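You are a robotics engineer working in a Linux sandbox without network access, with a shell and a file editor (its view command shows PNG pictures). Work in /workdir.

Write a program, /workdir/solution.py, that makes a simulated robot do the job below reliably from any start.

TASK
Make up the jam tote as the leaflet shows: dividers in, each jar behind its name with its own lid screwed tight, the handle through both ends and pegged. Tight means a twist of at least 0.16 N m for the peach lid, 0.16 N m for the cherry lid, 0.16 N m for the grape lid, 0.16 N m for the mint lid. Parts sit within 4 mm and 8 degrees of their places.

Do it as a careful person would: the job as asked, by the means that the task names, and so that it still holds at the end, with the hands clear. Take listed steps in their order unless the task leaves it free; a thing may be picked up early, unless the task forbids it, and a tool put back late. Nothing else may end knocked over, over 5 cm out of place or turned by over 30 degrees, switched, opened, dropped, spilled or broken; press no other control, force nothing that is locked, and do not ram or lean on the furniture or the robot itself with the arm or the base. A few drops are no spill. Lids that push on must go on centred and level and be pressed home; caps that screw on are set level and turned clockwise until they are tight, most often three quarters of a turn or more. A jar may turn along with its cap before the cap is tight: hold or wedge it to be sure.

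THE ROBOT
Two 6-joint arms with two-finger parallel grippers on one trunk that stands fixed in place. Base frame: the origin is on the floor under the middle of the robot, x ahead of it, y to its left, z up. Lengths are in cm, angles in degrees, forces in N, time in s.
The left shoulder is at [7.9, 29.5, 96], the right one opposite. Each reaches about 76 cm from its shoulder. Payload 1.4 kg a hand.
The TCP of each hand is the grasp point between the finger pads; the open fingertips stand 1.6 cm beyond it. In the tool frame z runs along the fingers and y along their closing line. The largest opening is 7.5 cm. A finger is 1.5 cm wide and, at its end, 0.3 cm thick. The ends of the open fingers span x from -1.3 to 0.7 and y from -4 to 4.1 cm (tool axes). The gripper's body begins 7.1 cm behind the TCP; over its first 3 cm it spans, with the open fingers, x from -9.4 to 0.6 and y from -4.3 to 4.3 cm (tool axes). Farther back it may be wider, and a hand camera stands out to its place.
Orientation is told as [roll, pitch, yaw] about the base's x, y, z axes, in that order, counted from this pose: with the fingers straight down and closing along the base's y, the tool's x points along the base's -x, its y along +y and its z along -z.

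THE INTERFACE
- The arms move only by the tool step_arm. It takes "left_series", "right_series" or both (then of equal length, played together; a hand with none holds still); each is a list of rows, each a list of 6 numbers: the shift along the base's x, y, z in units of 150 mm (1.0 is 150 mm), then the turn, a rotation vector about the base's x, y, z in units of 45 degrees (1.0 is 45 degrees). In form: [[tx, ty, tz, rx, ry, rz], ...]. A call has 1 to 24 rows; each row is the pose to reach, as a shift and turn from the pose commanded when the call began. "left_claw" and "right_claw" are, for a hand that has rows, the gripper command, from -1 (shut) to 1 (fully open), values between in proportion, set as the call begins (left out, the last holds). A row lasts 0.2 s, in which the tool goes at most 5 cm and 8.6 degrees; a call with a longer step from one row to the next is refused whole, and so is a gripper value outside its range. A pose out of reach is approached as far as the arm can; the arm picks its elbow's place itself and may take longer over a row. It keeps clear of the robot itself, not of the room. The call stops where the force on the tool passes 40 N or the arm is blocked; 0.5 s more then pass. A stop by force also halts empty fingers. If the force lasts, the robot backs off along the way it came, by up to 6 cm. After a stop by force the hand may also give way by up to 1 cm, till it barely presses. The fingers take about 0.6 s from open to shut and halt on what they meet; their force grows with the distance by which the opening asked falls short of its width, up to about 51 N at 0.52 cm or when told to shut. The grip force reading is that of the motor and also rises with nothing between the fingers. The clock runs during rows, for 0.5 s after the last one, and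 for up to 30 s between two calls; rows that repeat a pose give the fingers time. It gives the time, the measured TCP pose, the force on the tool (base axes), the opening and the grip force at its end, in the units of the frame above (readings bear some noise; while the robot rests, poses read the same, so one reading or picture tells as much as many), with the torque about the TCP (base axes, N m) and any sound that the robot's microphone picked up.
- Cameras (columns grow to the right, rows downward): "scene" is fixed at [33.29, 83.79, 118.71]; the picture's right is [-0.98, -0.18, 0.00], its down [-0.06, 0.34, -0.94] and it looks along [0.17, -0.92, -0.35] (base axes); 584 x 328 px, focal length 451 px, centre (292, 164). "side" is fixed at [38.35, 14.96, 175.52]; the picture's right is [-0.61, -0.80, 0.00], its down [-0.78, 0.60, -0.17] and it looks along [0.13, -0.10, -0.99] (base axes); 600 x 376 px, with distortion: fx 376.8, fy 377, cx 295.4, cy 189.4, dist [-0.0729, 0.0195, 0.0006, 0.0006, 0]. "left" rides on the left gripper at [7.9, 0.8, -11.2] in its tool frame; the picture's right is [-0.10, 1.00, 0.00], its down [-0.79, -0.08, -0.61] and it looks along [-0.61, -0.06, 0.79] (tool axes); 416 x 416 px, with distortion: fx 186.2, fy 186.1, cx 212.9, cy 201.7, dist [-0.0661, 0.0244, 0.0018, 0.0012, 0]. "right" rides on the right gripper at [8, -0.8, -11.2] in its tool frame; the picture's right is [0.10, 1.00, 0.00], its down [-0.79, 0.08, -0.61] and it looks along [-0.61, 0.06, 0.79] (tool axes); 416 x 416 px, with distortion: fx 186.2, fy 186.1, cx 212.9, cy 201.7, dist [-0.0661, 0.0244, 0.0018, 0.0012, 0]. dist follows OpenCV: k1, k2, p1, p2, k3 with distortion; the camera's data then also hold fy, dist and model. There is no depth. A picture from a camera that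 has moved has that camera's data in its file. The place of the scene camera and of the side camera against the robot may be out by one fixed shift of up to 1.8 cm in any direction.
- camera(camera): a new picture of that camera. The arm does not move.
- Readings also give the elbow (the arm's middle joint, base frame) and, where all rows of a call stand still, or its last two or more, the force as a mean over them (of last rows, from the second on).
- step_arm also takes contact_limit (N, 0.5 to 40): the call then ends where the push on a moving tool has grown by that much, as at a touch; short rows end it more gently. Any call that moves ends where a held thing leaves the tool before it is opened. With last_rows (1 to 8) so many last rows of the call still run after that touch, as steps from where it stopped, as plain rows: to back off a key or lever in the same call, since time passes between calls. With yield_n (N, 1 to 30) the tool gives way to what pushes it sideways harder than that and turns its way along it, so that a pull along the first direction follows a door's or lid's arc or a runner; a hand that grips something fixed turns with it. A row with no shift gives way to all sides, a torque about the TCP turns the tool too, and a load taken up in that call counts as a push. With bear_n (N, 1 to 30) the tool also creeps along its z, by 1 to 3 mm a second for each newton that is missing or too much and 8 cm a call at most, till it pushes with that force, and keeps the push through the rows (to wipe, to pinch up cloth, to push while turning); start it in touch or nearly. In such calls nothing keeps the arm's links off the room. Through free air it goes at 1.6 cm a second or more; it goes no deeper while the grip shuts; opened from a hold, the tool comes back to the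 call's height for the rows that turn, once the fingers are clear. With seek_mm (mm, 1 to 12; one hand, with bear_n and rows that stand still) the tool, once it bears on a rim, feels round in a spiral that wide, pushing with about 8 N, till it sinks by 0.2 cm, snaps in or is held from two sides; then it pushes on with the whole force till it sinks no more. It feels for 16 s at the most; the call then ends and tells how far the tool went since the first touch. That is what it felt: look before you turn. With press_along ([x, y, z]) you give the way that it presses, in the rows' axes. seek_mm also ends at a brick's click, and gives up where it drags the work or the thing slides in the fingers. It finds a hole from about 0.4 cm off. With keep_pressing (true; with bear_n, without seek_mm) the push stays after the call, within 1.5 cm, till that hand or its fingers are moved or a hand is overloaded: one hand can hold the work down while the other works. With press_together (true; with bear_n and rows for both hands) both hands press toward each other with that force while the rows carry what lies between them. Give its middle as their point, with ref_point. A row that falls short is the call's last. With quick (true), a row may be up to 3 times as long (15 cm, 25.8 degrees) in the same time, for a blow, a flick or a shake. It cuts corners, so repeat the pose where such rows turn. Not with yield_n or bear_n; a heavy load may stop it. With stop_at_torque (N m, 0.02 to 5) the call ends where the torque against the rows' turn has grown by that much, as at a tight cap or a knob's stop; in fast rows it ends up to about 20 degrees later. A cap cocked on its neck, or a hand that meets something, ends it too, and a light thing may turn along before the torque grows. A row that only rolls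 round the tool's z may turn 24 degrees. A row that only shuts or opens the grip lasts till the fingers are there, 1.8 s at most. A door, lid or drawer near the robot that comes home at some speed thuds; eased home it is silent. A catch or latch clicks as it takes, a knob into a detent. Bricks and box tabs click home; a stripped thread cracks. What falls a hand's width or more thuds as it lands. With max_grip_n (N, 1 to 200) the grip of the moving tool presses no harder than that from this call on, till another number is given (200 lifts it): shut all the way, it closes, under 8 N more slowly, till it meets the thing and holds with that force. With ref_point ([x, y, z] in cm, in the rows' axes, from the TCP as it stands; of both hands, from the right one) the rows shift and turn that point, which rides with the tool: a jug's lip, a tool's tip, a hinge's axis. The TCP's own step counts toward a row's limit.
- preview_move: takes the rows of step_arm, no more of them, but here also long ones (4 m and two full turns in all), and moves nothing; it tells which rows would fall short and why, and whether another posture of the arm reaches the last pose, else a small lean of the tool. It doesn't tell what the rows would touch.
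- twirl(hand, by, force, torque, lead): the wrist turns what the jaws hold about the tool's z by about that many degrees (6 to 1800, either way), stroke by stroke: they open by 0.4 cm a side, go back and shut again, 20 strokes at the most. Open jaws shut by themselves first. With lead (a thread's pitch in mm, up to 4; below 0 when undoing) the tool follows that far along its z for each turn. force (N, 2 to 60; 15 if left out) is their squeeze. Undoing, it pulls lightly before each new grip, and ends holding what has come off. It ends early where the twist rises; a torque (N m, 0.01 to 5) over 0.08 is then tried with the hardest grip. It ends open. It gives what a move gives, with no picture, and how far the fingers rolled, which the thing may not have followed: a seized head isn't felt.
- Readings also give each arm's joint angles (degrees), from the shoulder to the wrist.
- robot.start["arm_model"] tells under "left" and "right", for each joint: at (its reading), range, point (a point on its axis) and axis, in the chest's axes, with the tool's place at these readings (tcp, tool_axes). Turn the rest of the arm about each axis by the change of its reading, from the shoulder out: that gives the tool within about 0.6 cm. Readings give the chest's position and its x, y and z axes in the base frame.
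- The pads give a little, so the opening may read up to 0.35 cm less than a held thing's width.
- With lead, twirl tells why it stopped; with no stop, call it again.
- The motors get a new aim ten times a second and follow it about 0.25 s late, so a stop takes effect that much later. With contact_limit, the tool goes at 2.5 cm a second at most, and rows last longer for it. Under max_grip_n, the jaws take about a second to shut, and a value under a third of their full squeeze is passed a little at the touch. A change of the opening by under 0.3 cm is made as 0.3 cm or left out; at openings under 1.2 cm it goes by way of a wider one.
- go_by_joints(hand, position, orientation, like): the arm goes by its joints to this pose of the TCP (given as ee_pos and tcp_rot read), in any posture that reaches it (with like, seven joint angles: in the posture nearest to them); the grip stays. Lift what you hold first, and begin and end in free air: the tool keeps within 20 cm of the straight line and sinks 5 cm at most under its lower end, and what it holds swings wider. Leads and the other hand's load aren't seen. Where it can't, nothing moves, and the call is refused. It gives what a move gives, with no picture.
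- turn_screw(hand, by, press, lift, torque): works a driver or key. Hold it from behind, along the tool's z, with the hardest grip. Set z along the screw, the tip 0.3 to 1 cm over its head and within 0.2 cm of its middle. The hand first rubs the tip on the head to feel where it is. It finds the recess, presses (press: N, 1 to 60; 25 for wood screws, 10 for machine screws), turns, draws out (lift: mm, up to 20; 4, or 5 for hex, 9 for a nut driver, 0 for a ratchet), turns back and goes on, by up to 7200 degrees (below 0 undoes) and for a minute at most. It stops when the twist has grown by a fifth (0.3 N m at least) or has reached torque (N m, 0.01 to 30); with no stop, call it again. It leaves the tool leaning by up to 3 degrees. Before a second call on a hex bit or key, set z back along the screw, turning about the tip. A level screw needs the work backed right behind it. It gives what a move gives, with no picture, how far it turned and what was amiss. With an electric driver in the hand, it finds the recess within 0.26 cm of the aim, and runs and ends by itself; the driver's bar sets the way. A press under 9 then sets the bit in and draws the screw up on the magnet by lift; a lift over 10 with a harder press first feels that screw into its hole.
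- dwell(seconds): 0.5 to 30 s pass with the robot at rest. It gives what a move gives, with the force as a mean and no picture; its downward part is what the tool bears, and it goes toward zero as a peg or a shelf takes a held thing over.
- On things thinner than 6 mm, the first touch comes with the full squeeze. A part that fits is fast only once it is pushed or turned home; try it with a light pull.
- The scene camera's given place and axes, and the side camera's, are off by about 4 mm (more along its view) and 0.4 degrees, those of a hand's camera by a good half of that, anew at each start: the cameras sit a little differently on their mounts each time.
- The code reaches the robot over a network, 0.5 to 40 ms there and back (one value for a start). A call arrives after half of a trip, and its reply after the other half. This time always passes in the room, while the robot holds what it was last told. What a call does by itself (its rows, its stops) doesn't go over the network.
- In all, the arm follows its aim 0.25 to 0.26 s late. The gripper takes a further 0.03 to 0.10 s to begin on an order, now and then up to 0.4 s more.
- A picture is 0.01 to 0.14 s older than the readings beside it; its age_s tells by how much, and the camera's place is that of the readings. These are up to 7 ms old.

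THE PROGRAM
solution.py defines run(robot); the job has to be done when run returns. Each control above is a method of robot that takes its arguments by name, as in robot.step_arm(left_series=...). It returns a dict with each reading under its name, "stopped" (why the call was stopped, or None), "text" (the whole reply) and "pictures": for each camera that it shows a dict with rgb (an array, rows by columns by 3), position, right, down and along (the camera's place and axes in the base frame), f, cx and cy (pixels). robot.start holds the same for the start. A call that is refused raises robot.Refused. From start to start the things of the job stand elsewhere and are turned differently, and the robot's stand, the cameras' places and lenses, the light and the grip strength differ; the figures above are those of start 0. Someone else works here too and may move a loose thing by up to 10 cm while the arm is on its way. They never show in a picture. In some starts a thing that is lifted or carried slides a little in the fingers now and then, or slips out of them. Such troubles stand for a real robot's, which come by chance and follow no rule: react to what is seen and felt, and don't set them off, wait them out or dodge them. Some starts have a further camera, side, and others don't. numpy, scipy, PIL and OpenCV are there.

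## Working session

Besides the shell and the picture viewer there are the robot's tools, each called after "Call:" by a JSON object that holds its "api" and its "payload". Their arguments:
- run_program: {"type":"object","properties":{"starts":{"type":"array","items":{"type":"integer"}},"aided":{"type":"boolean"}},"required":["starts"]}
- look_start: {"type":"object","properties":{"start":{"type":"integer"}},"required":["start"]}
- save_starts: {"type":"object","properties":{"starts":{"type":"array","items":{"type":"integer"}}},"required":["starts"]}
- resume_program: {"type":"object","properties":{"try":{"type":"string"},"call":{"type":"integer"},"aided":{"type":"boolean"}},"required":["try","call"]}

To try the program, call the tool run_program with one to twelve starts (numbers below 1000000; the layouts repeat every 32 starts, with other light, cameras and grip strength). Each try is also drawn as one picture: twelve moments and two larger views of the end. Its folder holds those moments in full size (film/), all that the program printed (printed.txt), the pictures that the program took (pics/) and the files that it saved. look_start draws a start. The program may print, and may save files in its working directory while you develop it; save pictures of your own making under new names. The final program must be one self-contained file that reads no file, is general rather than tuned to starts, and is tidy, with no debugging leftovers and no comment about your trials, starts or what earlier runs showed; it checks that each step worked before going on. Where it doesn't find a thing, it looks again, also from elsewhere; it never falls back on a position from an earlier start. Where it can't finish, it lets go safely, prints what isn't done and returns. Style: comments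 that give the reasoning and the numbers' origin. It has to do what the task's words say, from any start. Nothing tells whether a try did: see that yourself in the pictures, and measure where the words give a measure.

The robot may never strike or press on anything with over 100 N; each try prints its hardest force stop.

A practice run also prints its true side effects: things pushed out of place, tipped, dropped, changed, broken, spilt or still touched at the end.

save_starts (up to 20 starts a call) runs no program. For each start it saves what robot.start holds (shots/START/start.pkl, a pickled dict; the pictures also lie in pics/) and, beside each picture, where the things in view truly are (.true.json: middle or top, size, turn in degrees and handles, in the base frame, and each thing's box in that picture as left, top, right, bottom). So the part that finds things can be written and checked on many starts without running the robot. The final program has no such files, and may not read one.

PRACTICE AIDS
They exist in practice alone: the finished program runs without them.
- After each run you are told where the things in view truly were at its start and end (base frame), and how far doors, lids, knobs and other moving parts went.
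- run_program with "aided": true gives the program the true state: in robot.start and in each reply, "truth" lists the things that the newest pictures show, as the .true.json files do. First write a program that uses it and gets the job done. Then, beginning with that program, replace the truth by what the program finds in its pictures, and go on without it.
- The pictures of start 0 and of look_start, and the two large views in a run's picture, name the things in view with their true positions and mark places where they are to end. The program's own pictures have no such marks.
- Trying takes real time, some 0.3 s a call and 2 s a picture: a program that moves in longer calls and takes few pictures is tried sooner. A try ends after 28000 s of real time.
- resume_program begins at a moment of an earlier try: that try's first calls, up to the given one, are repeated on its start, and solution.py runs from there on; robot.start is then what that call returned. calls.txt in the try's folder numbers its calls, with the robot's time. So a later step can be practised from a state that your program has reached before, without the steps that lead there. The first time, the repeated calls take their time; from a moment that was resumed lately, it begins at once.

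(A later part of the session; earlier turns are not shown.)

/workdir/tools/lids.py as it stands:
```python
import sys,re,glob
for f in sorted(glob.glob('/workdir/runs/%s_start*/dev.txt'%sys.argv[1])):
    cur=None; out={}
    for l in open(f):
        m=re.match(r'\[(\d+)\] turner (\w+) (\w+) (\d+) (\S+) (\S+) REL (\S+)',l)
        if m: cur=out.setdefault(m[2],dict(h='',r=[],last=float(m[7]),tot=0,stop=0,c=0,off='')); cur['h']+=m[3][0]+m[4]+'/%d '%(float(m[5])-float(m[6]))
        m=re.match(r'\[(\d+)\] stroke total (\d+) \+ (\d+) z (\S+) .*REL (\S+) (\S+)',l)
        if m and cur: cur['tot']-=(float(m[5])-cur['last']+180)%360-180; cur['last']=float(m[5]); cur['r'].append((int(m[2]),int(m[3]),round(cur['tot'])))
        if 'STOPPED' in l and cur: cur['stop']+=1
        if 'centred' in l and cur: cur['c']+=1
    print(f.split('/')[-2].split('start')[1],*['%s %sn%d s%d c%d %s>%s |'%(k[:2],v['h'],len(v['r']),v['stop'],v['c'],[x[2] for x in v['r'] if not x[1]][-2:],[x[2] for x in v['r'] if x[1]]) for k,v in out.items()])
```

Call:
{"api": "run_program", "payload": {"starts": [132,133,139,146,136,142,128,141,138,143,145,157], "aided": true}}

```text
start 132: the program ran to its end; ended at 1628 s after 990 calls; force stops 0; side effects: none; picture: runs/044_start132/film.png
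truly, at the start (base frame, cm): divider middle [45.5, 3.5, 76.4], turned -90.0 degrees; divider middle [45.5, -1.5, 76.4], turned -90.0 degrees; peach jam jar middle [61.0, 18.5, 77.4], turned -90.0 degrees; cherry jam jar middle [45.0, 18.5, 77.4], turned -90.0 degrees; grape jam jar middle [53.9, 11.6, 77.4], turned -111.0 degrees; mint jam jar middle [68.2, 11.8, 77.4], turned -31.0 degrees; handle bar middle [67.5, -8.0, 76.6], turned -90.0 degrees; handle peg middle [45.2, -6.1, 76.6], turned -98.0 degrees; handle peg middle [45.5, -12.2, 76.6], turned -90.0 degrees; peach lid middle [53.0, -21.0, 75.4], turned -90.0 degrees; cherry lid middle [61.0, -26.5, 75.4], turned -90.0 degrees; grape lid middle [44.5, -19.0, 75.4], turned -90.0 degrees; mint lid middle [45.5, -26.8, 75.4], turned -90.0 degrees; wooden tote middle [56.0, -4.0, 81.1], turned -90.0 degrees; prep board middle [56.0, -4.0, 75.4], turned -90.0 degrees
truly, at the end (base frame, cm): divider middle [55.9, 1.2, 77.0], turned -90.0 degrees; divider middle [55.8, -9.4, 77.0], turned -90.0 degrees; peach jam jar middle [55.7, 3.7, 78.0], turned -4.0 degrees; cherry jam jar middle [55.8, -1.5, 78.0], turned 100.0 degrees; grape jam jar middle [56.1, -7.0, 78.0], turned 22.0 degrees; mint jam jar middle [56.0, -12.1, 78.0], turned -133.0 degrees; handle bar middle [55.9, -4.0, 85.4], turned -91.0 degrees; handle peg middle [55.8, -15.9, 85.8], turned -99.0 degrees; handle peg middle [56.1, 8.0, 85.8], turned -134.0 degrees; peach lid middle [55.7, 3.7, 80.3], turned -114.0 degrees; cherry lid middle [55.8, -1.5, 80.3], turned -134.0 degrees; grape lid middle [56.1, -7.0, 80.3], turned 124.0 degrees; mint lid middle [56.0, -12.1, 80.3], turned 43.0 degrees; orange t-shirt middle [61.1, 39.3, 77.2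], its own corners (two of the hem, then the upper outer ends) [[61.6, 31.4, 74.1], [60.7, 38.6, 74.1], [70.9, 44.2, 74.1], [53.4, 33.8, 74.1]], the middle of its top edge [63.3, 47.7, 74.5], 21% lying open; wooden tote middle [55.9, -4.1, 81.1], turned -90.0 degrees
Trouble (peg the handle's right end): the peg had to be moved first
The tote is made up.

start 133: the program ran to its end; ended at 1574 s after 951 calls; force stops 0; side effects: none; picture: runs/044_start133/film.png
truly, at the start (base frame, cm): divider middle [45.5, 3.5, 76.4], turned -90.0 degrees; divider middle [45.5, -1.5, 76.4], turned -90.0 degrees; peach jam jar middle [61.0, 18.5, 77.4], turned -90.0 degrees; cherry jam jar middle [45.0, 18.5, 77.4], turned -90.0 degrees; grape jam jar middle [53.0, 13.0, 77.4], turned -90.0 degrees; mint jam jar middle [67.5, 12.5, 77.4], turned -90.0 degrees; handle bar middle [67.5, -8.0, 76.6], turned -90.0 degrees; handle peg middle [44.9, -5.9, 76.6], turned -75.0 degrees; handle peg middle [45.5, -12.2, 76.6], turned -90.0 degrees; peach lid middle [53.0, -21.0, 75.4], turned -90.0 degrees; cherry lid middle [61.0, -26.5, 75.4], turned -90.0 degrees; grape lid middle [43.2, -18.3, 75.4], turned -60.0 degrees; mint lid middle [45.5, -26.8, 75.4], turned -90.0 degrees; wooden tote middle [56.0, -4.0, 81.1], turned -90.0 degrees; prep board middle [56.0, -4.0, 75.4], turned -90.0 degrees; orange t-shirt middle [61.1, 39.3, 77.2], its own corners (two of the hem, then the upper outer ends) [[61.6, 31.4, 74.1], [60.7, 38.6, 74.1], [70.9, 44.2, 74.1], [53.4, 33.8, 74.1]], the middle of its top edge [63.3, 47.7, 74.5], 21% lying open
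truly, at the end (base frame, cm): divider middle [55.0, 2.5, 77.0], turned -96.0 degrees; divider middle [53.8, -8.0, 77.0], turned -96.0 degrees; peach jam jar middle [55.1, 4.9, 78.0], turned 35.0 degrees; cherry jam jar middle [54.6, -0.3, 78.0], turned 110.0 degrees; grape jam jar middle [54.0, -5.6, 78.0], turned 42.0 degrees; mint jam jar middle [53.8, -10.8, 78.0], turned 159.0 degrees; handle bar middle [54.4, -2.9, 85.4], turned -96.0 degrees; handle peg middle [55.7, 9.1, 85.8], turned -51.0 degrees; handle peg middle [45.5, -12.2, 76.6], turned -90.0 degrees; peach lid middle [55.1, 4.9, 80.3], turned -119.0 degrees; cherry lid middle [54.6, -0.3, 80.3], turned -125.0 degrees; grape lid middle [54.0, -5.6, 80.3], turned 173.0 degrees; mint lid middle [53.8, -10.8, 80.3], turned 40.0 degrees; orange t-shirt middle [61.1, 39.3, 77.2], its own corners (two of the hem, then the upper outer ends) [[61.6, 31.4, 74.1], [60.7, 38.6, 74.1], [70.9, 44.2, 74.1], [53.4, 33.8, 74.1]], the middle of its top edge [63.3, 47.7, 74.5], 21% lying open; wooden tote middle [54.4, -2.7, 81.1], turned -96.0 degrees
Trouble (peg the handle's left end): the peg does not sit in its place
Trouble (peg the handle's left end): the fingers missed the peg
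Trouble (peg the handle's left end): the fingers missed the peg
Trouble (peg the handle's left end): the fingers missed the peg
Trouble (peg the handle's left end): the fingers missed the peg
Trouble (peg the handle's left end): the fingers missed the peg
Not done: peg the handle's left end; peg the handle's right end

start 139: the program ran to its end; ended at 1556 s after 968 calls; force stops 0; side effects: none; picture: runs/044_start139/film.png
truly, at the start (base frame, cm): divider middle [45.5, 3.5, 76.4], turned -90.0 degrees; divider middle [45.5, -1.5, 76.4], turned -90.0 degrees; peach jam jar middle [60.7, 19.9, 77.4], turned -177.0 degrees; cherry jam jar middle [45.0, 18.5, 77.4], turned -90.0 degrees; grape jam jar middle [53.0, 13.0, 77.4], turned -90.0 degrees; mint jam jar middle [67.5, 12.5, 77.4], turned -90.0 degrees; handle bar middle [67.5, -8.0, 76.6], turned -90.0 degrees; handle peg middle [45.5, -7.8, 76.6], turned -90.0 degrees; handle peg middle [49.0, -13.7, 75.4], turned -61.0 degrees; peach lid middle [54.3, -19.8, 75.4], turned 57.0 degrees; cherry lid middle [61.0, -26.5, 75.4], turned -90.0 degrees; grape lid middle [44.5, -19.0, 75.4], turned -90.0 degrees; mint lid middle [45.5, -26.8, 75.4], turned -90.0 degrees; wooden tote middle [56.0, -4.0, 81.1], turned -90.0 degrees; orange t-shirt middle [61.1, 39.3, 77.2], its own corners (two of the hem, then the upper outer ends) [[61.6, 31.4, 74.1], [60.7, 38.6, 74.1], [70.9, 44.2, 74.1], [53.4, 33.8, 74.1]], the middle of its top edge [63.3, 47.7, 74.5], 21% lying open; prep board middle [56.0, -4.0, 75.4], turned -90.0 degrees
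truly, at the end (base frame, cm): divider middle [55.7, 1.9, 77.0], turned -90.0 degrees; divider middle [55.7, -8.7, 77.0], turned -90.0 degrees; peach jam jar middle [55.5, 4.3, 78.0], turned -99.0 degrees; cherry jam jar middle [55.5, -0.9, 78.0], turned 104.0 degrees; grape jam jar middle [55.9, -6.3, 78.0], turned 152.0 degrees; mint jam jar middle [55.8, -11.2, 78.0], turned 172.0 degrees; handle bar middle [55.7, -3.0, 85.4], turned -90.0 degrees; handle peg middle [51.8, -8.6, 75.4], turned 3.0 degrees; peach lid middle [55.5, 4.3, 80.3], turned -23.0 degrees; cherry lid middle [55.5, -0.9, 80.3], turned -130.0 degrees; grape lid middle [55.9, -6.3, 80.3], turned -141.0 degrees; mint lid middle [55.8, -11.2, 80.3], turned 45.0 degrees; orange t-shirt middle [61.1, 39.3, 77.2], its own corners (two of the hem, then the upper outer ends) [[61.6, 31.4, 74.1], [60.7, 38.6, 74.1], [70.9, 44.2, 74.1], [53.4, 33.8, 74.1]], the middle of its top edge [63.3, 47.7, 74.5], 21% lying open; wooden tote middle [55.7, -3.4, 81.1], turned -90.0 degrees; prep board middle [56.0, -4.0, 75.4], turned -90.0 degrees
Trouble (peg the handle's right end): the peg is out of reach
Trouble (peg the handle's right end): the peg is out of reach
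Trouble (peg the handle's right end): the peg is out of reach
Trouble (peg the handle's right end): the peg is out of reach
Trouble (peg the handle's right end): the peg is out of reach
Trouble (peg the handle's right end): the peg is out of reach
Not done: peg the handle's right end

start 146: the program ran to its end; ended at 1508 s after 950 calls; force stops 0; side effects: none; picture: runs/044_start146/film.png
truly, at the start (base frame, cm): divider middle [45.5, 8.5, 76.4], turned -90.0 degrees; divider middle [45.5, 3.5, 76.4], turned -90.0 degrees; peach jam jar middle [61.0, 23.5, 77.4], turned -90.0 degrees; cherry jam jar middle [46.9, 21.7, 77.4], turned 88.0 degrees; grape jam jar middle [53.0, 18.0, 77.4], turned -90.0 degrees; mint jam jar middle [67.0, 16.3, 77.4], turned -11.0 degrees; handle bar middle [67.5, -3.0, 76.6], turned -90.0 degrees; handle peg middle [47.1, -3.2, 76.6], turned -32.0 degrees; handle peg middle [45.5, -7.2, 76.6], turned -90.0 degrees; peach lid middle [52.2, -17.7, 75.4], turned -50.0 degrees; cherry lid middle [61.0, -21.5, 75.4], turned -90.0 degrees; grape lid middle [44.5, -14.0, 75.4], turned -90.0 degrees; mint lid middle [45.5, -21.8, 75.4], turned -90.0 degrees; orange t-shirt middle [61.1, 44.3, 77.2], its own corners (two of the hem, then the upper outer ends) [[61.6, 36.4, 74.1], [60.7, 43.6, 74.1], [70.9, 49.2, 74.1], [53.4, 38.8, 74.1]], the middle of its top edge [63.3, 52.7, 74.5], 21% lying open
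truly, at the end (base frame, cm): divider middle [55.8, 6.2, 77.0], turned -90.0 degrees; divider middle [55.8, -4.3, 77.0], turned -90.0 degrees; peach jam jar middle [55.5, 8.6, 78.0], turned 72.0 degrees; cherry jam jar middle [56.0, 3.5, 78.0], turned 36.0 degrees; grape jam jar middle [55.8, -1.7, 78.0], turned 41.0 degrees; mint jam jar middle [56.1, -7.2, 78.0], turned -113.0 degrees; handle bar middle [55.8, 0.9, 85.4], turned -89.0 degrees; handle peg middle [55.9, -11.0, 85.8], turned -30.0 degrees; handle peg middle [55.7, 12.9, 85.8], turned -82.0 degrees; peach lid middle [55.5, 8.6, 80.3], turned -52.0 degrees; cherry lid middle [56.0, 3.5, 80.3], turned -38.0 degrees; grape lid middle [55.8, -1.7, 80.3], turned -164.0 degrees; mint lid middle [56.1, -7.2, 80.3], turned 2.0 degrees; orange t-shirt middle [61.1, 44.3, 77.2], its own corners (two of the hem, then the upper outer ends) [[61.6, 36.4, 74.1], [60.7, 43.6, 74.1], [70.9, 49.2, 74.1], [53.4, 38.8, 74.1]], the middle of its top edge [63.3, 52.7, 74.5], 21% lying open
Trouble (peg the handle's left end): the peg had to be moved first
The tote is made up.

start 136: the program ran to its end; ended at 1501 s after 934 calls; force stops 0; side effects: none; picture: runs/044_start136/film.png
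truly, at the start (base frame, cm): divider middle [45.5, 3.5, 76.4], turned -90.0 degrees; divider middle [45.5, -1.5, 76.4], turned -90.0 degrees; peach jam jar middle [61.0, 18.5, 77.4], turned -90.0 degrees; cherry jam jar middle [46.8, 20.1, 77.4], turned 71.0 degrees; grape jam jar middle [53.0, 13.0, 77.4], turned -90.0 degrees; mint jam jar middle [67.5, 12.5, 77.4], turned -90.0 degrees; handle bar middle [67.5, -8.0, 76.6], turned -90.0 degrees; handle peg middle [46.5, -6.0, 76.6], turned 25.0 degrees; handle peg middle [45.5, -12.2, 76.6], turned -90.0 degrees; peach lid middle [53.0, -21.0, 75.4], turned -90.0 degrees; cherry lid middle [61.0, -26.5, 75.4], turned -90.0 degrees; grape lid middle [44.5, -19.0, 75.4], turned -90.0 degrees; mint lid middle [45.5, -26.8, 75.4], turned -90.0 degrees; wooden tote middle [56.0, -4.0, 81.1], turned -90.0 degrees; prep board middle [56.0, -4.0, 75.4], turned -90.0 degrees; orange t-shirt middle [61.1, 39.3, 77.2], its own corners (two of the hem, then the upper outer ends) [[61.6, 31.4, 74.1], [60.7, 38.6, 74.1], [70.9, 44.2, 74.1], [53.4, 33.8, 74.1]], the middle of its top edge [63.3, 47.7, 74.5], 21% lying open
truly, at the end (base frame, cm): divider middle [56.0, 1.2, 77.0], turned -91.0 degrees; divider middle [55.9, -9.3, 77.0], turned -91.0 degrees; peach jam jar middle [55.9, 3.6, 78.0], turned 12.0 degrees; cherry jam jar middle [55.9, -1.6, 78.0], turned -77.0 degrees; grape jam jar middle [56.0, -6.9, 78.0], turned 113.0 degrees; mint jam jar middle [56.0, -11.8, 78.0], turned 174.0 degrees; handle bar middle [55.9, -4.1, 85.4], turned -90.0 degrees; handle peg middle [55.9, 7.8, 85.8], turned -153.0 degrees; handle peg middle [55.9, -16.1, 85.8], turned -116.0 degrees; peach lid middle [55.9, 3.6, 80.3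], turned -108.0 degrees; cherry lid middle [55.9, -1.6, 80.3], turned -107.0 degrees; grape lid middle [56.0, -6.9, 80.3], turned -175.0 degrees; mint lid middle [56.0, -11.8, 80.3], turned 39.0 degrees; orange t-shirt middle [61.1, 39.3, 77.2], its own corners (two of the hem, then the upper outer ends) [[61.6, 31.4, 74.1], [60.7, 38.6, 74.1], [70.9, 44.2, 74.1], [53.4, 33.8, 74.1]], the middle of its top edge [63.3, 47.7, 74.5], 21% lying open; wooden tote middle [55.9, -4.0, 81.1], turned -91.0 degrees; prep board middle [56.0, -4.0, 75.4], turned -90.0 degrees
The tote is made up.

start 142: the program ran to its end; ended at 1493 s after 901 calls; force stops 0; side effects: none; picture: runs/044_start142/film.png
truly, at the start (base frame, cm): divider middle [45.5, 8.5, 76.4], turned -90.0 degrees; divider middle [45.5, 3.5, 76.4], turned -90.0 degrees; peach jam jar middle [61.0, 23.5, 77.4], turned -90.0 degrees; cherry jam jar middle [45.0, 23.5, 77.4], turned -90.0 degrees; grape jam jar middle [53.0, 18.0, 77.4], turned -90.0 degrees; mint jam jar middle [67.5, 17.5, 77.4], turned -90.0 degrees; handle bar middle [67.5, -3.0, 76.6], turned -90.0 degrees; handle peg middle [47.0, -1.2, 76.6], turned 118.0 degrees; handle peg middle [45.5, -7.2, 76.6], turned -90.0 degrees; peach lid middle [53.0, -16.0, 75.4], turned -90.0 degrees; cherry lid middle [61.0, -21.5, 75.4], turned -90.0 degrees; grape lid middle [45.6, -15.3, 75.4], turned -70.0 degrees; mint lid middle [45.5, -21.8, 75.4], turned -90.0 degrees; orange t-shirt middle [61.1, 44.3, 77.2], its own corners (two of the hem, then the upper outer ends) [[61.6, 36.4, 74.1], [60.7, 43.6, 74.1], [70.9, 49.2, 74.1], [53.4, 38.8, 74.1]], the middle of its top edge [63.3, 52.7, 74.5], 21% lying open
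truly, at the end (base frame, cm): divider middle [55.8, 6.6, 77.0], turned -90.0 degrees; divider middle [55.9, -4.0, 77.0], turned -90.0 degrees; peach jam jar middle [55.6, 9.0, 78.0], turned 1.0 degrees; cherry jam jar middle [56.1, 3.9, 78.0], turned -165.0 degrees; grape jam jar middle [55.6, -1.2, 78.0], turned 56.0 degrees; mint jam jar middle [56.1, -6.8, 78.0], turned 171.0 degrees; handle bar middle [55.9, 1.0, 85.4], turned -90.0 degrees; handle peg middle [55.7, 13.2, 87.6], turned -64.0 degrees; handle peg middle [55.9, -11.0, 85.8], turned -98.0 degrees; peach lid middle [55.6, 9.0, 80.3], turned -118.0 degrees; cherry lid middle [56.1, 3.9, 80.3], turned -52.0 degrees; grape lid middle [55.6, -1.2, 80.3], turned -160.0 degrees; mint lid middle [56.1, -6.8, 80.3], turned 24.0 degrees; orange t-shirt middle [61.1, 44.3, 77.2], its own corners (two of the hem, then the upper outer ends) [[61.6, 36.4, 74.1], [60.7, 43.6, 74.1], [70.9, 49.2, 74.1], [53.4, 38.8, 74.1]], the middle of its top edge [63.3, 52.7, 74.5], 21% lying open
Trouble (peg the handle's left end): the peg does not show in its place
The tote is made up.

start 128: the program ran to its end; ended at 1245 s after 768 calls; force stops 0; side effects: none; picture: runs/044_start128/film.png
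truly, at the start (base frame, cm): divider middle [45.5, 13.5, 76.4], turned -90.0 degrees; divider middle [45.5, 8.5, 76.4], turned -90.0 degrees; peach jam jar middle [61.0, 28.5, 77.4], turned -90.0 degrees; cherry jam jar middle [45.0, 28.5, 77.4], turned -90.0 degrees; grape jam jar middle [53.0, 23.0, 77.4], turned -90.0 degrees; mint jam jar middle [67.5, 22.5, 77.4], turned -90.0 degrees; handle bar middle [67.5, 2.0, 76.6], turned -90.0 degrees; handle peg middle [45.5, 2.2, 76.6], turned -90.0 degrees; handle peg middle [45.5, -2.2, 76.6], turned -90.0 degrees; peach lid middle [53.0, -11.0, 75.4], turned -90.0 degrees; cherry lid middle [61.0, -16.5, 75.4], turned -90.0 degrees; grape lid middle [46.4, -9.5, 75.4], turned -173.0 degrees; mint lid middle [45.5, -16.8, 75.4], turned -90.0 degrees; wooden tote middle [56.0, 6.0, 81.1], turned -90.0 degrees; prep board middle [56.0, 6.0, 75.4], turned -90.0 degrees; orange t-shirt middle [61.1, 49.3, 77.2], its own corners (two of the hem, then the upper outer ends) [[61.5, 41.4, 74.1], [60.7, 48.6, 74.1], [70.9, 54.2, 74.1], [53.4, 43.8, 74.1]], the middle of its top edge [63.3, 57.7, 74.5], 21% lying open
truly, at the end (base frame, cm): divider middle [55.9, 11.3, 77.0], turned -89.0 degrees; divider middle [56.0, 0.7, 77.0], turned -90.0 degrees; peach jam jar middle [55.6, 13.6, 78.0], turned 172.0 degrees; cherry jam jar middle [56.1, 8.6, 78.0], turned 175.0 degrees; grape jam jar middle [56.1, 3.4, 78.0], turned 146.0 degrees; mint jam jar middle [56.2, -1.8, 78.0], turned 179.0 degrees; handle bar middle [71.4, -3.0, 75.5], turned -89.0 degrees; handle peg middle [45.5, 2.2, 76.6], turned -90.0 degrees; handle peg middle [45.5, -2.2, 76.6], turned -90.0 degrees; peach lid middle [55.6, 13.6, 80.3],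 turned -90.0 degrees; cherry lid middle [56.1, 8.6, 80.3], turned -60.0 degrees; grape lid middle [56.1, 3.4, 80.3], turned -159.0 degrees; mint lid middle [56.2, -1.8, 80.3], turned -60.0 degrees; orange t-shirt middle [61.1, 49.3, 77.2], its own corners (two of the hem, then the upper outer ends) [[61.5, 41.4, 74.1], [60.7, 48.6, 74.1], [70.9, 54.2, 74.1], [53.4, 43.8, 74.1]], the middle of its top edge [63.3, 57.7, 74.5], 21% lying open; wooden tote middle [55.9, 5.9, 81.1], turned -90.0 degrees; prep board middle [56.0, 6.0, 75.4], turned -90.0 degrees
Trouble (put the mint jar behind its name): the mint jar was moved
Trouble (put the handle through both ends): the handle slipped out
Trouble (lift the handle off the board): the handle is out of reach
Trouble (lift the handle off the board): the handle is out of reach
Trouble (lift the handle off the board): the handle is out of reach
Trouble (lift the handle off the board): the handle is out of reach
Trouble (lift the handle off the board): the handle is out of reach
Trouble (lift the handle off the board): the handle is out of reach
Not done: lift the handle off the board; put the handle through both ends; peg the handle's left end; peg the handle's right end

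start 141: the program ran to its end; ended at 1550 s after 977 calls; force stops 0; side effects: none; picture: runs/044_start141/film.png
truly, at the start (base frame, cm): divider middle [45.5, 13.5, 76.4], turned -90.0 degrees; divider middle [45.5, 8.5, 76.4], turned -90.0 degrees; peach jam jar middle [61.0, 28.5, 77.4], turned -90.0 degrees; cherry jam jar middle [45.0, 28.5, 77.4], turned -90.0 degrees; grape jam jar middle [54.0, 24.6, 77.4], turned -85.0 degrees; mint jam jar middle [67.5, 22.5, 77.4], turned -90.0 degrees; handle bar middle [67.5, 2.0, 76.6], turned -90.0 degrees; handle peg middle [45.5, 2.2, 76.6], turned -90.0 degrees; handle peg middle [45.5, -2.2, 76.6], turned -90.0 degrees; peach lid middle [52.1, -12.9, 75.4], turned -100.0 degrees; cherry lid middle [61.0, -16.5, 75.4], turned -90.0 degrees; grape lid middle [44.5, -9.0, 75.4], turned -90.0 degrees; mint lid middle [45.5, -16.8, 75.4], turned -90.0 degrees; orange t-shirt middle [61.1, 49.3, 77.2], its own corners (two of the hem, then the upper outer ends) [[61.6, 41.4, 74.1], [60.7, 48.6, 74.1], [70.9, 54.2, 74.1], [53.4, 43.8, 74.1]], the middle of its top edge [63.3, 57.7, 74.5], 21% lying open
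truly, at the end (base frame, cm): divider middle [55.9, 11.4, 77.0], turned -90.0 degrees; divider middle [55.9, 0.8, 77.0], turned -90.0 degrees; peach jam jar middle [55.6, 13.8, 78.0], turned -117.0 degrees; cherry jam jar middle [55.7, 9.0, 78.0], turned 68.0 degrees; grape jam jar middle [55.6, 3.6, 78.0], turned 42.0 degrees; mint jam jar middle [56.0, -1.9, 78.0], turned 166.0 degrees; handle bar middle [55.8, 5.9, 85.4], turned -90.0 degrees; handle peg middle [55.7, 17.8, 85.8], turned -74.0 degrees; handle peg middle [55.8, -6.1, 85.8], turned -173.0 degrees; peach lid middle [55.6, 13.8, 80.3], turned -38.0 degrees; cherry lid middle [55.7, 9.0, 80.3], turned -159.0 degrees; grape lid middle [55.6, 3.6, 80.3], turned 179.0 degrees; mint lid middle [56.0, -1.9, 80.3], turned -67.0 degrees; orange t-shirt middle [61.1, 49.3, 77.2], its own corners (two of the hem, then the upper outer ends) [[61.6, 41.4, 74.1], [60.7, 48.6, 74.1], [70.9, 54.2, 74.1], [53.4, 43.8, 74.1]], the middle of its top edge [63.3, 57.7, 74.5], 21% lying open; wooden tote middle [55.8, 6.0, 81.1], turned -90.0 degrees; prep board middle [56.0, 6.0, 75.4], turned -90.0 degrees
The tote is made up.

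start 138: the program ran to its end; ended at 1243 s after 731 calls; force stops 0; side effects: none; picture: runs/044_start138/film.png
truly, at the start (base frame, cm): divider middle [45.5, -1.5, 76.4], turned -90.0 degrees; divider middle [45.5, -6.5, 76.4], turned -90.0 degrees; peach jam jar middle [61.0, 13.5, 77.4], turned -90.0 degrees; cherry jam jar middle [43.1, 15.3, 77.4], turned 81.0 degrees; grape jam jar middle [53.0, 8.0, 77.4], turned -90.0 degrees; mint jam jar middle [67.5, 7.5, 77.4], turned -90.0 degrees; handle bar middle [67.5, -13.0, 76.6], turned -90.0 degrees; handle peg middle [45.5, -12.8, 76.6], turned -90.0 degrees; handle peg middle [45.5, -17.2, 76.6], turned -90.0 degrees; peach lid middle [53.0, -26.0, 75.4], turned -90.0 degrees; cherry lid middle [61.0, -31.5, 75.4], turned -90.0 degrees; grape lid middle [44.5, -24.0, 75.4], turned -90.0 degrees; mint lid middle [45.5, -31.8, 75.4], turned -90.0 degrees; wooden tote middle [56.0, -9.0, 81.1], turned -90.0 degrees; prep board middle [56.0, -9.0, 75.4], turned -90.0 degrees
truly, at the end (base frame, cm): divider middle [55.8, -3.9, 77.0], turned -91.0 degrees; divider middle [55.7, -14.5, 77.0], turned -91.0 degrees; peach jam jar middle [55.7, -1.3, 78.0], turned 140.0 degrees; cherry jam jar middle [55.9, -6.4, 78.0], turned 80.0 degrees; grape jam jar middle [55.7, -12.1, 78.0], turned -127.0 degrees; mint jam jar middle [55.5, -16.9, 78.0], turned 176.0 degrees; handle bar middle [67.5, -13.0, 76.6], turned -90.0 degrees; handle peg middle [45.5, -12.8, 76.6], turned -90.0 degrees; handle peg middle [45.5, -17.2, 76.6], turned -90.0 degrees; peach lid middle [55.7, -1.3, 80.3], turned -130.0 degrees; cherry lid middle [61.0, -31.5, 75.4], turned -90.0 degrees; grape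 lid middle [55.7, -12.1, 80.3], turned 34.0 degrees; mint lid middle [55.5, -16.9, 80.3], turned -124.0 degrees; orange t-shirt middle [61.1, 34.3, 77.2], its own corners (two of the hem, then the upper outer ends) [[61.6, 26.4, 74.1], [60.7, 33.6, 74.1], [70.9, 39.2, 74.1], [53.4, 28.8, 74.1]], the middle of its top edge [63.3, 42.7, 74.5], 21% lying open; wooden tote middle [55.8, -9.2, 81.1], turned -91.0 degrees; prep board middle [56.0, -9.0, 75.4], turned -90.0 degrees
Trouble (put the cherry jar behind its name): the cherry jar was moved
Trouble (screw the grape lid tight): the grape lid does not go down its thread
Trouble (screw the grape lid tight): the grape lid does not go down its thread
Trouble (screw the grape lid tight): the grape lid does not go down its thread
Trouble (screw the grape lid tight): the grape lid does not go down its thread
Trouble (screw the grape lid tight): the grape lid does not go down its thread
Trouble (screw the grape lid tight): the grape lid does not go down its thread
Not done: screw the grape lid tight; set the cherry lid on; screw the cherry lid tight; put the handle through both ends; peg the handle's left end; peg the handle's right end

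start 143: the program ran to its end; ended at 1302 s after 799 calls; force stops 0; side effects: none; picture: runs/044_start143/film.png
truly, at the start (base frame, cm): divider middle [45.5, -1.5, 76.4], turned -90.0 degrees; divider middle [45.5, -6.5, 76.4], turned -90.0 degrees; peach jam jar middle [59.6, 14.6, 77.4], turned 100.0 degrees; cherry jam jar middle [45.0, 13.5, 77.4], turned -90.0 degrees; grape jam jar middle [52.0, 9.9, 77.4], turned 68.0 degrees; mint jam jar middle [67.5, 7.5, 77.4], turned -90.0 degrees; handle bar middle [67.5, -13.0, 76.6], turned -90.0 degrees; handle peg middle [45.5, -12.8, 76.6], turned -90.0 degrees; handle peg middle [45.5, -17.2, 76.6], turned -90.0 degrees; peach lid middle [53.0, -26.0, 75.4], turned -90.0 degrees; cherry lid middle [61.0, -31.5, 75.4], turned -90.0 degrees; grape lid middle [46.2, -24.4, 75.4], turned -158.0 degrees; mint lid middle [45.5, -31.8, 75.4], turned -90.0 degrees; wooden tote middle [56.0, -9.0, 81.1], turned -90.0 degrees; prep board middle [56.0, -9.0, 75.4], turned -90.0 degrees; orange t-shirt middle [61.1, 34.3, 77.2], its own corners (two of the hem, then the upper outer ends) [[61.6, 26.4, 74.1], [60.7, 33.6, 74.1], [70.9, 39.2, 74.1], [53.4, 28.8, 74.1]], the middle of its top edge [63.3, 42.7, 74.5], 21% lying open
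truly, at the end (base frame, cm): divider middle [55.7, -4.0, 77.0], turned -89.0 degrees; divider middle [55.8, -14.6, 77.0], turned -89.0 degrees; peach jam jar middle [55.4, -1.6, 78.0], turned -35.0 degrees; cherry jam jar middle [55.7, -6.6, 78.0], turned -85.0 degrees; grape jam jar middle [55.6, -12.2, 78.0], turned -15.0 degrees; mint jam jar middle [56.0, -17.4, 78.0], turned 164.0 degrees; handle bar middle [67.5, -13.0, 76.6], turned -90.0 degrees; handle peg middle [45.5, -12.8, 76.6], turned -90.0 degrees; handle peg middle [45.5, -17.2, 76.6], turned -90.0 degrees; peach lid middle [55.4, -1.6, 80.3], turned -133.0 degrees; cherry lid middle [61.0, -31.5, 75.4], turned -90.0 degrees; grape lid middle [55.6, -12.2, 80.3], turned -94.0 degrees; mint lid middle [56.0, -17.4, 80.3], turned -120.0 degrees; orange t-shirt middle [61.1, 34.3, 77.2], its own corners (two of the hem, then the upper outer ends) [[61.6, 26.4, 74.1], [60.7, 33.6, 74.1], [70.9, 39.2, 74.1], [53.4, 28.8, 74.1]], the middle of its top edge [63.3, 42.7, 74.5], 21% lying open; wooden tote middle [55.8, -9.3, 81.1], turned -89.0 degrees; prep board middle [56.0, -9.0, 75.4], turned -90.0 degrees
Trouble (screw the grape lid tight): the grape lid does not go down its thread
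Trouble (screw the grape lid tight): the grape lid does not go down its thread
Trouble (screw the grape lid tight): the grape lid does not go down its thread
Trouble (screw the grape lid tight): the grape lid does not go down its thread
Trouble (screw the grape lid tight): the grape lid does not go down its thread
Trouble (screw the grape lid tight): the grape lid does not go down its thread
Not done: screw the grape lid tight; set the cherry lid on; screw the cherry lid tight; put the handle through both ends; peg the handle's left end; peg the handle's right end

start 145: the program ran to its end; ended at 1271 s after 764 calls; force stops 0; side effects: none; picture: runs/044_start145/film.png
truly, at the start (base frame, cm): divider middle [45.5, -1.5, 76.4], turned -90.0 degrees; divider middle [45.5, -6.5, 76.4], turned -90.0 degrees; peach jam jar middle [61.0, 13.5, 77.4], turned -90.0 degrees; cherry jam jar middle [46.3, 15.0, 77.4], turned -53.0 degrees; grape jam jar middle [54.3, 9.7, 77.4], turned 124.0 degrees; mint jam jar middle [67.5, 7.5, 77.4], turned -90.0 degrees; handle bar middle [67.5, -13.0, 76.6], turned -90.0 degrees; handle peg middle [45.5, -12.8, 76.6], turned -90.0 degrees; handle peg middle [45.5, -17.2, 76.6], turned -90.0 degrees; peach lid middle [53.0, -26.0, 75.4], turned -90.0 degrees; cherry lid middle [61.0, -31.5, 75.4], turned -90.0 degrees; grape lid middle [46.8, -25.6, 75.4], turned 99.0 degrees; mint lid middle [45.5, -31.8, 75.4], turned -90.0 degrees; wooden tote middle [56.0, -9.0, 81.1], turned -90.0 degrees; prep board middle [56.0, -9.0, 75.4], turned -90.0 degrees; orange t-shirt middle [61.1, 34.3, 77.2], its own corners (two of the hem, then the upper outer ends) [[61.6, 26.4, 74.1], [60.7, 33.6, 74.1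], [70.9, 39.2, 74.1], [53.4, 28.8, 74.1]], the middle of its top edge [63.3, 42.7, 74.5], 21% lying open
truly, at the end (base frame, cm): divider middle [55.8, -3.8, 77.0], turned -90.0 degrees; divider middle [55.7, -14.4, 77.0], turned -91.0 degrees; peach jam jar middle [55.7, -1.4, 78.0], turned 141.0 degrees; cherry jam jar middle [55.7, -6.5, 78.0], turned -53.0 degrees; grape jam jar middle [55.7, -12.0, 78.0], turned 103.0 degrees; mint jam jar middle [55.5, -16.9, 78.0], turned -162.0 degrees; handle bar middle [67.5, -13.0, 76.6], turned -90.0 degrees; handle peg middle [45.5, -12.8, 76.6], turned -90.0 degrees; handle peg middle [45.5, -17.2, 76.6], turned -90.0 degrees; peach lid middle [55.7, -1.4, 80.3], turned -105.0 degrees; cherry lid middle [61.0, -31.5, 75.4], turned -90.0 degrees; grape lid middle [55.7, -12.0, 80.3], turned 178.0 degrees; mint lid middle [55.5, -16.9, 80.3], turned -114.0 degrees; orange t-shirt middle [61.1, 34.3, 77.2], its own corners (two of the hem, then the upper outer ends) [[61.6, 26.4, 74.1], [60.7, 33.6, 74.1], [70.9, 39.2, 74.1], [53.4, 28.8, 74.1]], the middle of its top edge [63.3, 42.7, 74.5], 21% lying open; wooden tote middle [55.8, -9.1, 81.1], turned -91.0 degrees; prep board middle [56.0, -9.0, 75.4], turned -90.0 degrees
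Trouble (put the right divider in): the divider slipped out
Trouble (set the mint lid on): the mint lid was moved
Trouble (screw the grape lid tight): the grape lid does not go down its thread
Trouble (screw the grape lid tight): the grape lid does not go down its thread
Trouble (screw the grape lid tight): the grape lid does not go down its thread
Trouble (screw the grape lid tight): the grape lid does not go down its thread
Trouble (screw the grape lid tight): the grape lid does not go down its thread
Trouble (screw the grape lid tight): the grape lid does not go down its thread
Not done: screw the grape lid tight; set the cherry lid on; screw the cherry lid tight; put the handle through both ends; peg the handle's left end; peg the handle's right end

start 157: the program ran to its end; ended at 1300 s after 750 calls; force stops 0; side effects: none; picture: runs/044_start157/film.png
truly, at the start (base frame, cm): divider middle [45.5, -1.5, 76.4], turned -90.0 degrees; divider middle [45.5, -6.5, 76.4], turned -90.0 degrees; peach jam jar middle [61.1, 11.8, 77.4], turned -103.0 degrees; cherry jam jar middle [44.2, 11.9, 77.4], turned -102.0 degrees; grape jam jar middle [53.0, 8.0, 77.4], turned -90.0 degrees; mint jam jar middle [68.3, 6.6, 77.4], turned -153.0 degrees; handle bar middle [67.5, -13.0, 76.6], turned -90.0 degrees; handle peg middle [45.5, -12.8, 76.6], turned -90.0 degrees; handle peg middle [45.5, -17.2, 76.6], turned -90.0 degrees; peach lid middle [53.0, -26.0, 75.4], turned -90.0 degrees; cherry lid middle [61.0, -31.5, 75.4], turned -90.0 degrees; grape lid middle [44.5, -24.0, 75.4], turned -90.0 degrees; mint lid middle [44.8, -31.0, 75.4], turned -91.0 degrees; orange t-shirt middle [61.1, 34.3, 77.2], its own corners (two of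 the hem, then the upper outer ends) [[61.6, 26.4, 74.1], [60.7, 33.6, 74.1], [70.9, 39.2, 74.1], [53.4, 28.8, 74.1]], the middle of its top edge [63.3, 42.7, 74.5], 21% lying open
truly, at the end (base frame, cm): divider middle [55.7, -3.9, 77.0], turned -90.0 degrees; divider middle [55.7, -14.5, 77.0], turned -90.0 degrees; peach jam jar middle [55.6, -1.5, 78.0], turned 140.0 degrees; cherry jam jar middle [55.9, -6.3, 78.0], turned -97.0 degrees; grape jam jar middle [55.6, -12.1, 78.0], turned -161.0 degrees; mint jam jar middle [55.6, -17.2, 78.0], turned 139.0 degrees; handle bar middle [67.5, -13.0, 76.6], turned -90.0 degrees; handle peg middle [45.5, -12.8, 76.6], turned -90.0 degrees; handle peg middle [45.5, -17.2, 76.6], turned -90.0 degrees; peach lid middle [55.6, -1.5, 80.3], turned -96.0 degrees; cherry lid middle [61.0, -31.5, 75.4], turned -90.0 degrees; grape lid middle [55.6, -12.1, 80.3], turned -42.0 degrees; mint lid middle [55.6, -17.2, 80.3], turned -118.0 degrees; orange t-shirt middle [61.1, 34.3, 77.2], its own corners (two of the hem, then the upper outer ends) [[61.6, 26.4, 74.1], [60.7, 33.6, 74.1], [70.9, 39.2, 74.1], [53.4, 28.8, 74.1]], the middle of its top edge [63.3, 42.7, 74.5], 21% lying open; wooden tote middle [55.8, -9.2, 81.1], turned -90.0 degrees; prep board middle [56.0, -9.0, 75.4], turned -90.0 degrees
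Trouble (screw the grape lid tight): the grape lid does not go down its thread
Trouble (screw the grape lid tight): the grape lid does not go down its thread
Trouble (screw the grape lid tight): the grape lid does not go down its thread
Trouble (screw the grape lid tight): the grape lid does not go down its thread
Trouble (screw the grape lid tight): the grape lid does not go down its thread
Trouble (screw the grape lid tight): the grape lid does not go down its thread
Not done: screw the grape lid tight; set the cherry lid on; screw the cherry lid tight; put the handle through both ends; peg the handle's left end; peg the handle's right end
```

```bash
cd /workdir
python3 tools/lids.py 044 | tr '|' '\n' | cut -c1-150; grep "stroke total" runs/044_start138/dev.txt | tail -16 | cut -c1-150
```

```text
128 pe r50/20 n20 s0 c4 [248, 252]>[266, 270, 270, 270, 270] 
 mi l45/27 n16 s5 c0 [254, 256]>[258, 263, 270, 270, 270] 
 gr l50/50 n11 s5 c0 [236, 261]>[262, 262, 263, 263, 264] 
 ch l35/52 n11 s5 c0 [235, 261]>[261, 261, 261, 261, 261] 

132 pe r45/27 n16 s0 c2 [243, 256]>[266, 268, 270, 270, 270] 
 mi l55/20 n20 s5 c1 [252, 255]>[256, 257, 258, 259, 261] 
 gr l50/57 n11 s0 c2 [251, 266]>[269, 269, 269, 269, 269] 
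 ch r40/35 n14 s0 c2 [248, 258]>[269, 270, 270, 270, 270] 

133 pe r45/27 n16 s0 c4 [249, 258]>[267, 270, 269, 270, 270] 
 mi l55/20 n20 s5 c1 [249, 249]>[252, 256, 257, 257, 258] 
 gr l55/70 n10 s0 c0 [254, 267]>[270, 270, 270, 271, 270] 
 ch r40/37 n13 s0 c1 [234, 255]>[266, 271, 271, 270, 271] 

136 pe r50/25 n17 s0 c4 [250, 253]>[268, 270, 269, 270, 270] 
 mi l55/20 n20 s5 c0 [253, 257]>[259, 261, 261, 262, 261] 
 gr l50/50 n11 s1 c0 [233, 259]>[264, 264, 268, 270, 269] 
 ch r40/37 n13 s0 c1 [242, 258]>[271, 271, 271, 271, 270] 

138 pe r45/25 n17 s0 c2 [246, 256]>[270, 270, 270, 270, 270] 
 mi r45/17 n23 s0 c4 [254, 257]>[264, 271, 270, 270, 271] 
 gr r25/57 r25/57 r25/62 r25/60 r25/60 r25/60 n11 s0 c0 [256, 256]>[] 

139 pe r45/27 n16 s0 c4 [245, 255]>[266, 270, 270, 269, 270] 
 mi l55/20 n20 s5 c1 [253, 254]>[256, 258, 259, 258, 258] 
 gr l50/45 n12 s5 c0 [236, 260]>[263, 267, 267, 269, 269] 
 ch r40/40 n13 s0 c4 [248, 261]>[269, 270, 270, 270, 270] 

141 pe r55/15 n25 s0 c4 [251, 253]>[261, 265, 270, 270, 270] 
 mi l45/27 n16 s5 c1 [245, 254]>[261, 263, 262, 262, 262] 
 gr l45/57 n11 s0 c0 [246, 262]>[264, 268, 269, 269, 269] 
 ch l30/47 n12 s0 c4 [246, 259]>[264, 264, 263, 263, 263] 

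142 pe r50/22 n19 s0 c4 [252, 252]>[263, 270, 270, 270, 270] 
 mi l45/22 n19 s5 c0 [255, 258]>[260, 262, 262, 262, 269] 
 gr l55/70 n10 s0 c0 [251, 270]>[270, 270, 271, 271, 270] 
 ch l35/45 n12 s5 c0 [242, 257]>[259, 263, 263, 263, 263] 

143 pe r45/22 n19 s0 c4 [254, 258]>[270, 270, 270, 270, 270] 
 mi r45/17 n23 s1 c0 [255, 257]>[266, 270, 270, 269, 270] 
 gr r30/47 r30/47 r25/50 r25/50 r30/55 r30/55 n13 s0 c0 [257, 256]>[] 

145 pe r45/25 n17 s0 c4 [241, 257]>[271, 270, 270, 271, 270] 
 mi r45/15 n25 s0 c0 [252, 254]>[261, 267, 270, 270, 270] 
 gr r25/55 r25/57 r25/57 r25/57 r25/57 r25/57 n11 s0 c0 [256, 255]>[] 

146 pe r50/20 n20 s0 c4 [247, 254]>[259, 269, 269, 270, 270] 
 mi l55/22 n19 s5 c0 [252, 258]>[258, 261, 263, 269, 269] 
 gr l45/70 n10 s0 c2 [247, 256]>[263, 263, 263, 270, 269] 
 ch l35/45 n12 s5 c0 [234, 255]>[258, 263, 263, 263, 263] 

157 pe r45/25 n17 s0 c4 [237, 256]>[265, 270, 271, 271, 271] 
 mi r45/17 n22 s0 c0 [246, 256]>[266, 269, 270, 270, 269] 
 gr r25/57 r25/60 r25/60 r25/62 r25/62 r25/62 n11 s0 c0 [257, 257]>[] 

[486] stroke total 317 + 1 z 4.31 [-0.21  0.18] (0.5392726230344723, 86) REL 66.0 -141.0 [55.5, -16.8, 78.0] 80.3 0 [([55.8, -9.1, 81.1], -90.0)]
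[492] stroke total 317 + 2 z 4.31 [-0.19  0.24] (0.5095778809205351, 86) REL 59.0 -147.0 [55.6, -16.7, 78.0] 80.3 0 [([55.8, -9.1, 81.1], -90.0)]
[498] stroke total 317 + 3 z 4.30 [-0.22  0.2 ] (0.5266897371072643, 84) REL 60.0 -162.0 [55.5, -16.8, 78.0] 80.3 0 [([55.8, -9.1, 81.1], -90.0)]
[504] stroke total 317 + 4 z 4.31 [-0.21  0.19] (0.5213545827345778, 86) REL 60.0 -170.0 [55.5, -16.8, 78.0] 80.3 0 [([55.8, -9.1, 81.1], -90.0)]
[510] stroke total 317 + 5 z 4.31 [-0.21  0.21] (0.5312023947363647, 89) REL 59.0 175.0 [55.5, -16.8, 78.0] 80.3 0 [([55.8, -9.1, 81.1], -90.0)]
[590] stroke total 58 + 0 z 4.59 [-0.17 -0.24] (0.532382124120051, 57) REL 12.0 -128.0 [55.6, -12.1, 78.0] 80.6 0 [([55.8, -9.1, 81.1], -91.0)]
[596] stroke total 116 + 0 z 4.59 [-0.19 -0.18] (0.5284066103699602, 54) REL -44.0 -129.0 [55.6, -12.1, 78.0] 80.5 0 [([55.8, -9.1, 81.1], -91.0)]
[602] stroke total 173 + 0 z 4.61 [-0.2  -0.09] (0.5750906465476776, 53) REL -99.0 -131.0 [55.6, -12.1, 78.0] 80.4 0 [([55.8, -9.1, 81.1], -91.0)]
[608] stroke total 231 + 0 z 4.61 [-0.18 -0.04] (0.5868069059262404, 48) REL -154.0 -133.0 [55.7, -12.1, 78.0] 80.4 0 [([55.8, -9.1, 81.1], -91.0)]
[614] stroke total 289 + 0 z 4.59 [-0.31 -0.04] (0.5598602099557246, 53) REL 165.0 -150.0 [55.5, -12.1, 78.0] 80.3 0 [([55.8, -9.1, 81.1], -91.0)]
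[620] stroke total 346 + 0 z 4.57 [-0.3  -0.05] (0.6135739710737071, 52) REL 161.0 157.0 [55.5, -12.1, 78.0] 80.3 0 [([55.8, -9.1, 81.1], -91.0)]
[626] stroke total 404 + 0 z 4.56 [-0.33 -0.08] (0.5952519095172609, 54) REL 161.0 101.0 [55.5, -12.1, 78.0] 80.3 0 [([55.8, -9.2, 81.1], -91.0)]
[632] stroke total 461 + 0 z 4.55 [-0.3  -0.06] (0.6353548821626179, 54) REL 161.0 44.0 [55.5, -12.1, 78.0] 80.3 0 [([55.8, -9.2, 81.1], -91.0)]
[638] stroke total 519 + 0 z 4.55 [-0.27 -0.1 ] (0.6231926975967162, 53) REL 161.0 -13.0 [55.6, -12.2, 78.0] 80.3 0 [([55.8, -9.2, 81.1], -91.0)]
[644] stroke total 576 + 0 z 4.54 [-0.27 -0.07] (0.623011960690494, 52) REL 160.0 -69.0 [55.5, -12.1, 78.0] 80.3 0 [([55.8, -9.2, 81.1], -91.0)]
[650] stroke total 634 + 0 z 4.55 [-0.31 -0.09] (0.5477951443982436, 52) REL 160.0 -126.0 [55.5, -12.1, 78.0] 80.3 0 [([55.8, -9.2, 81.1], -91.0)]
```

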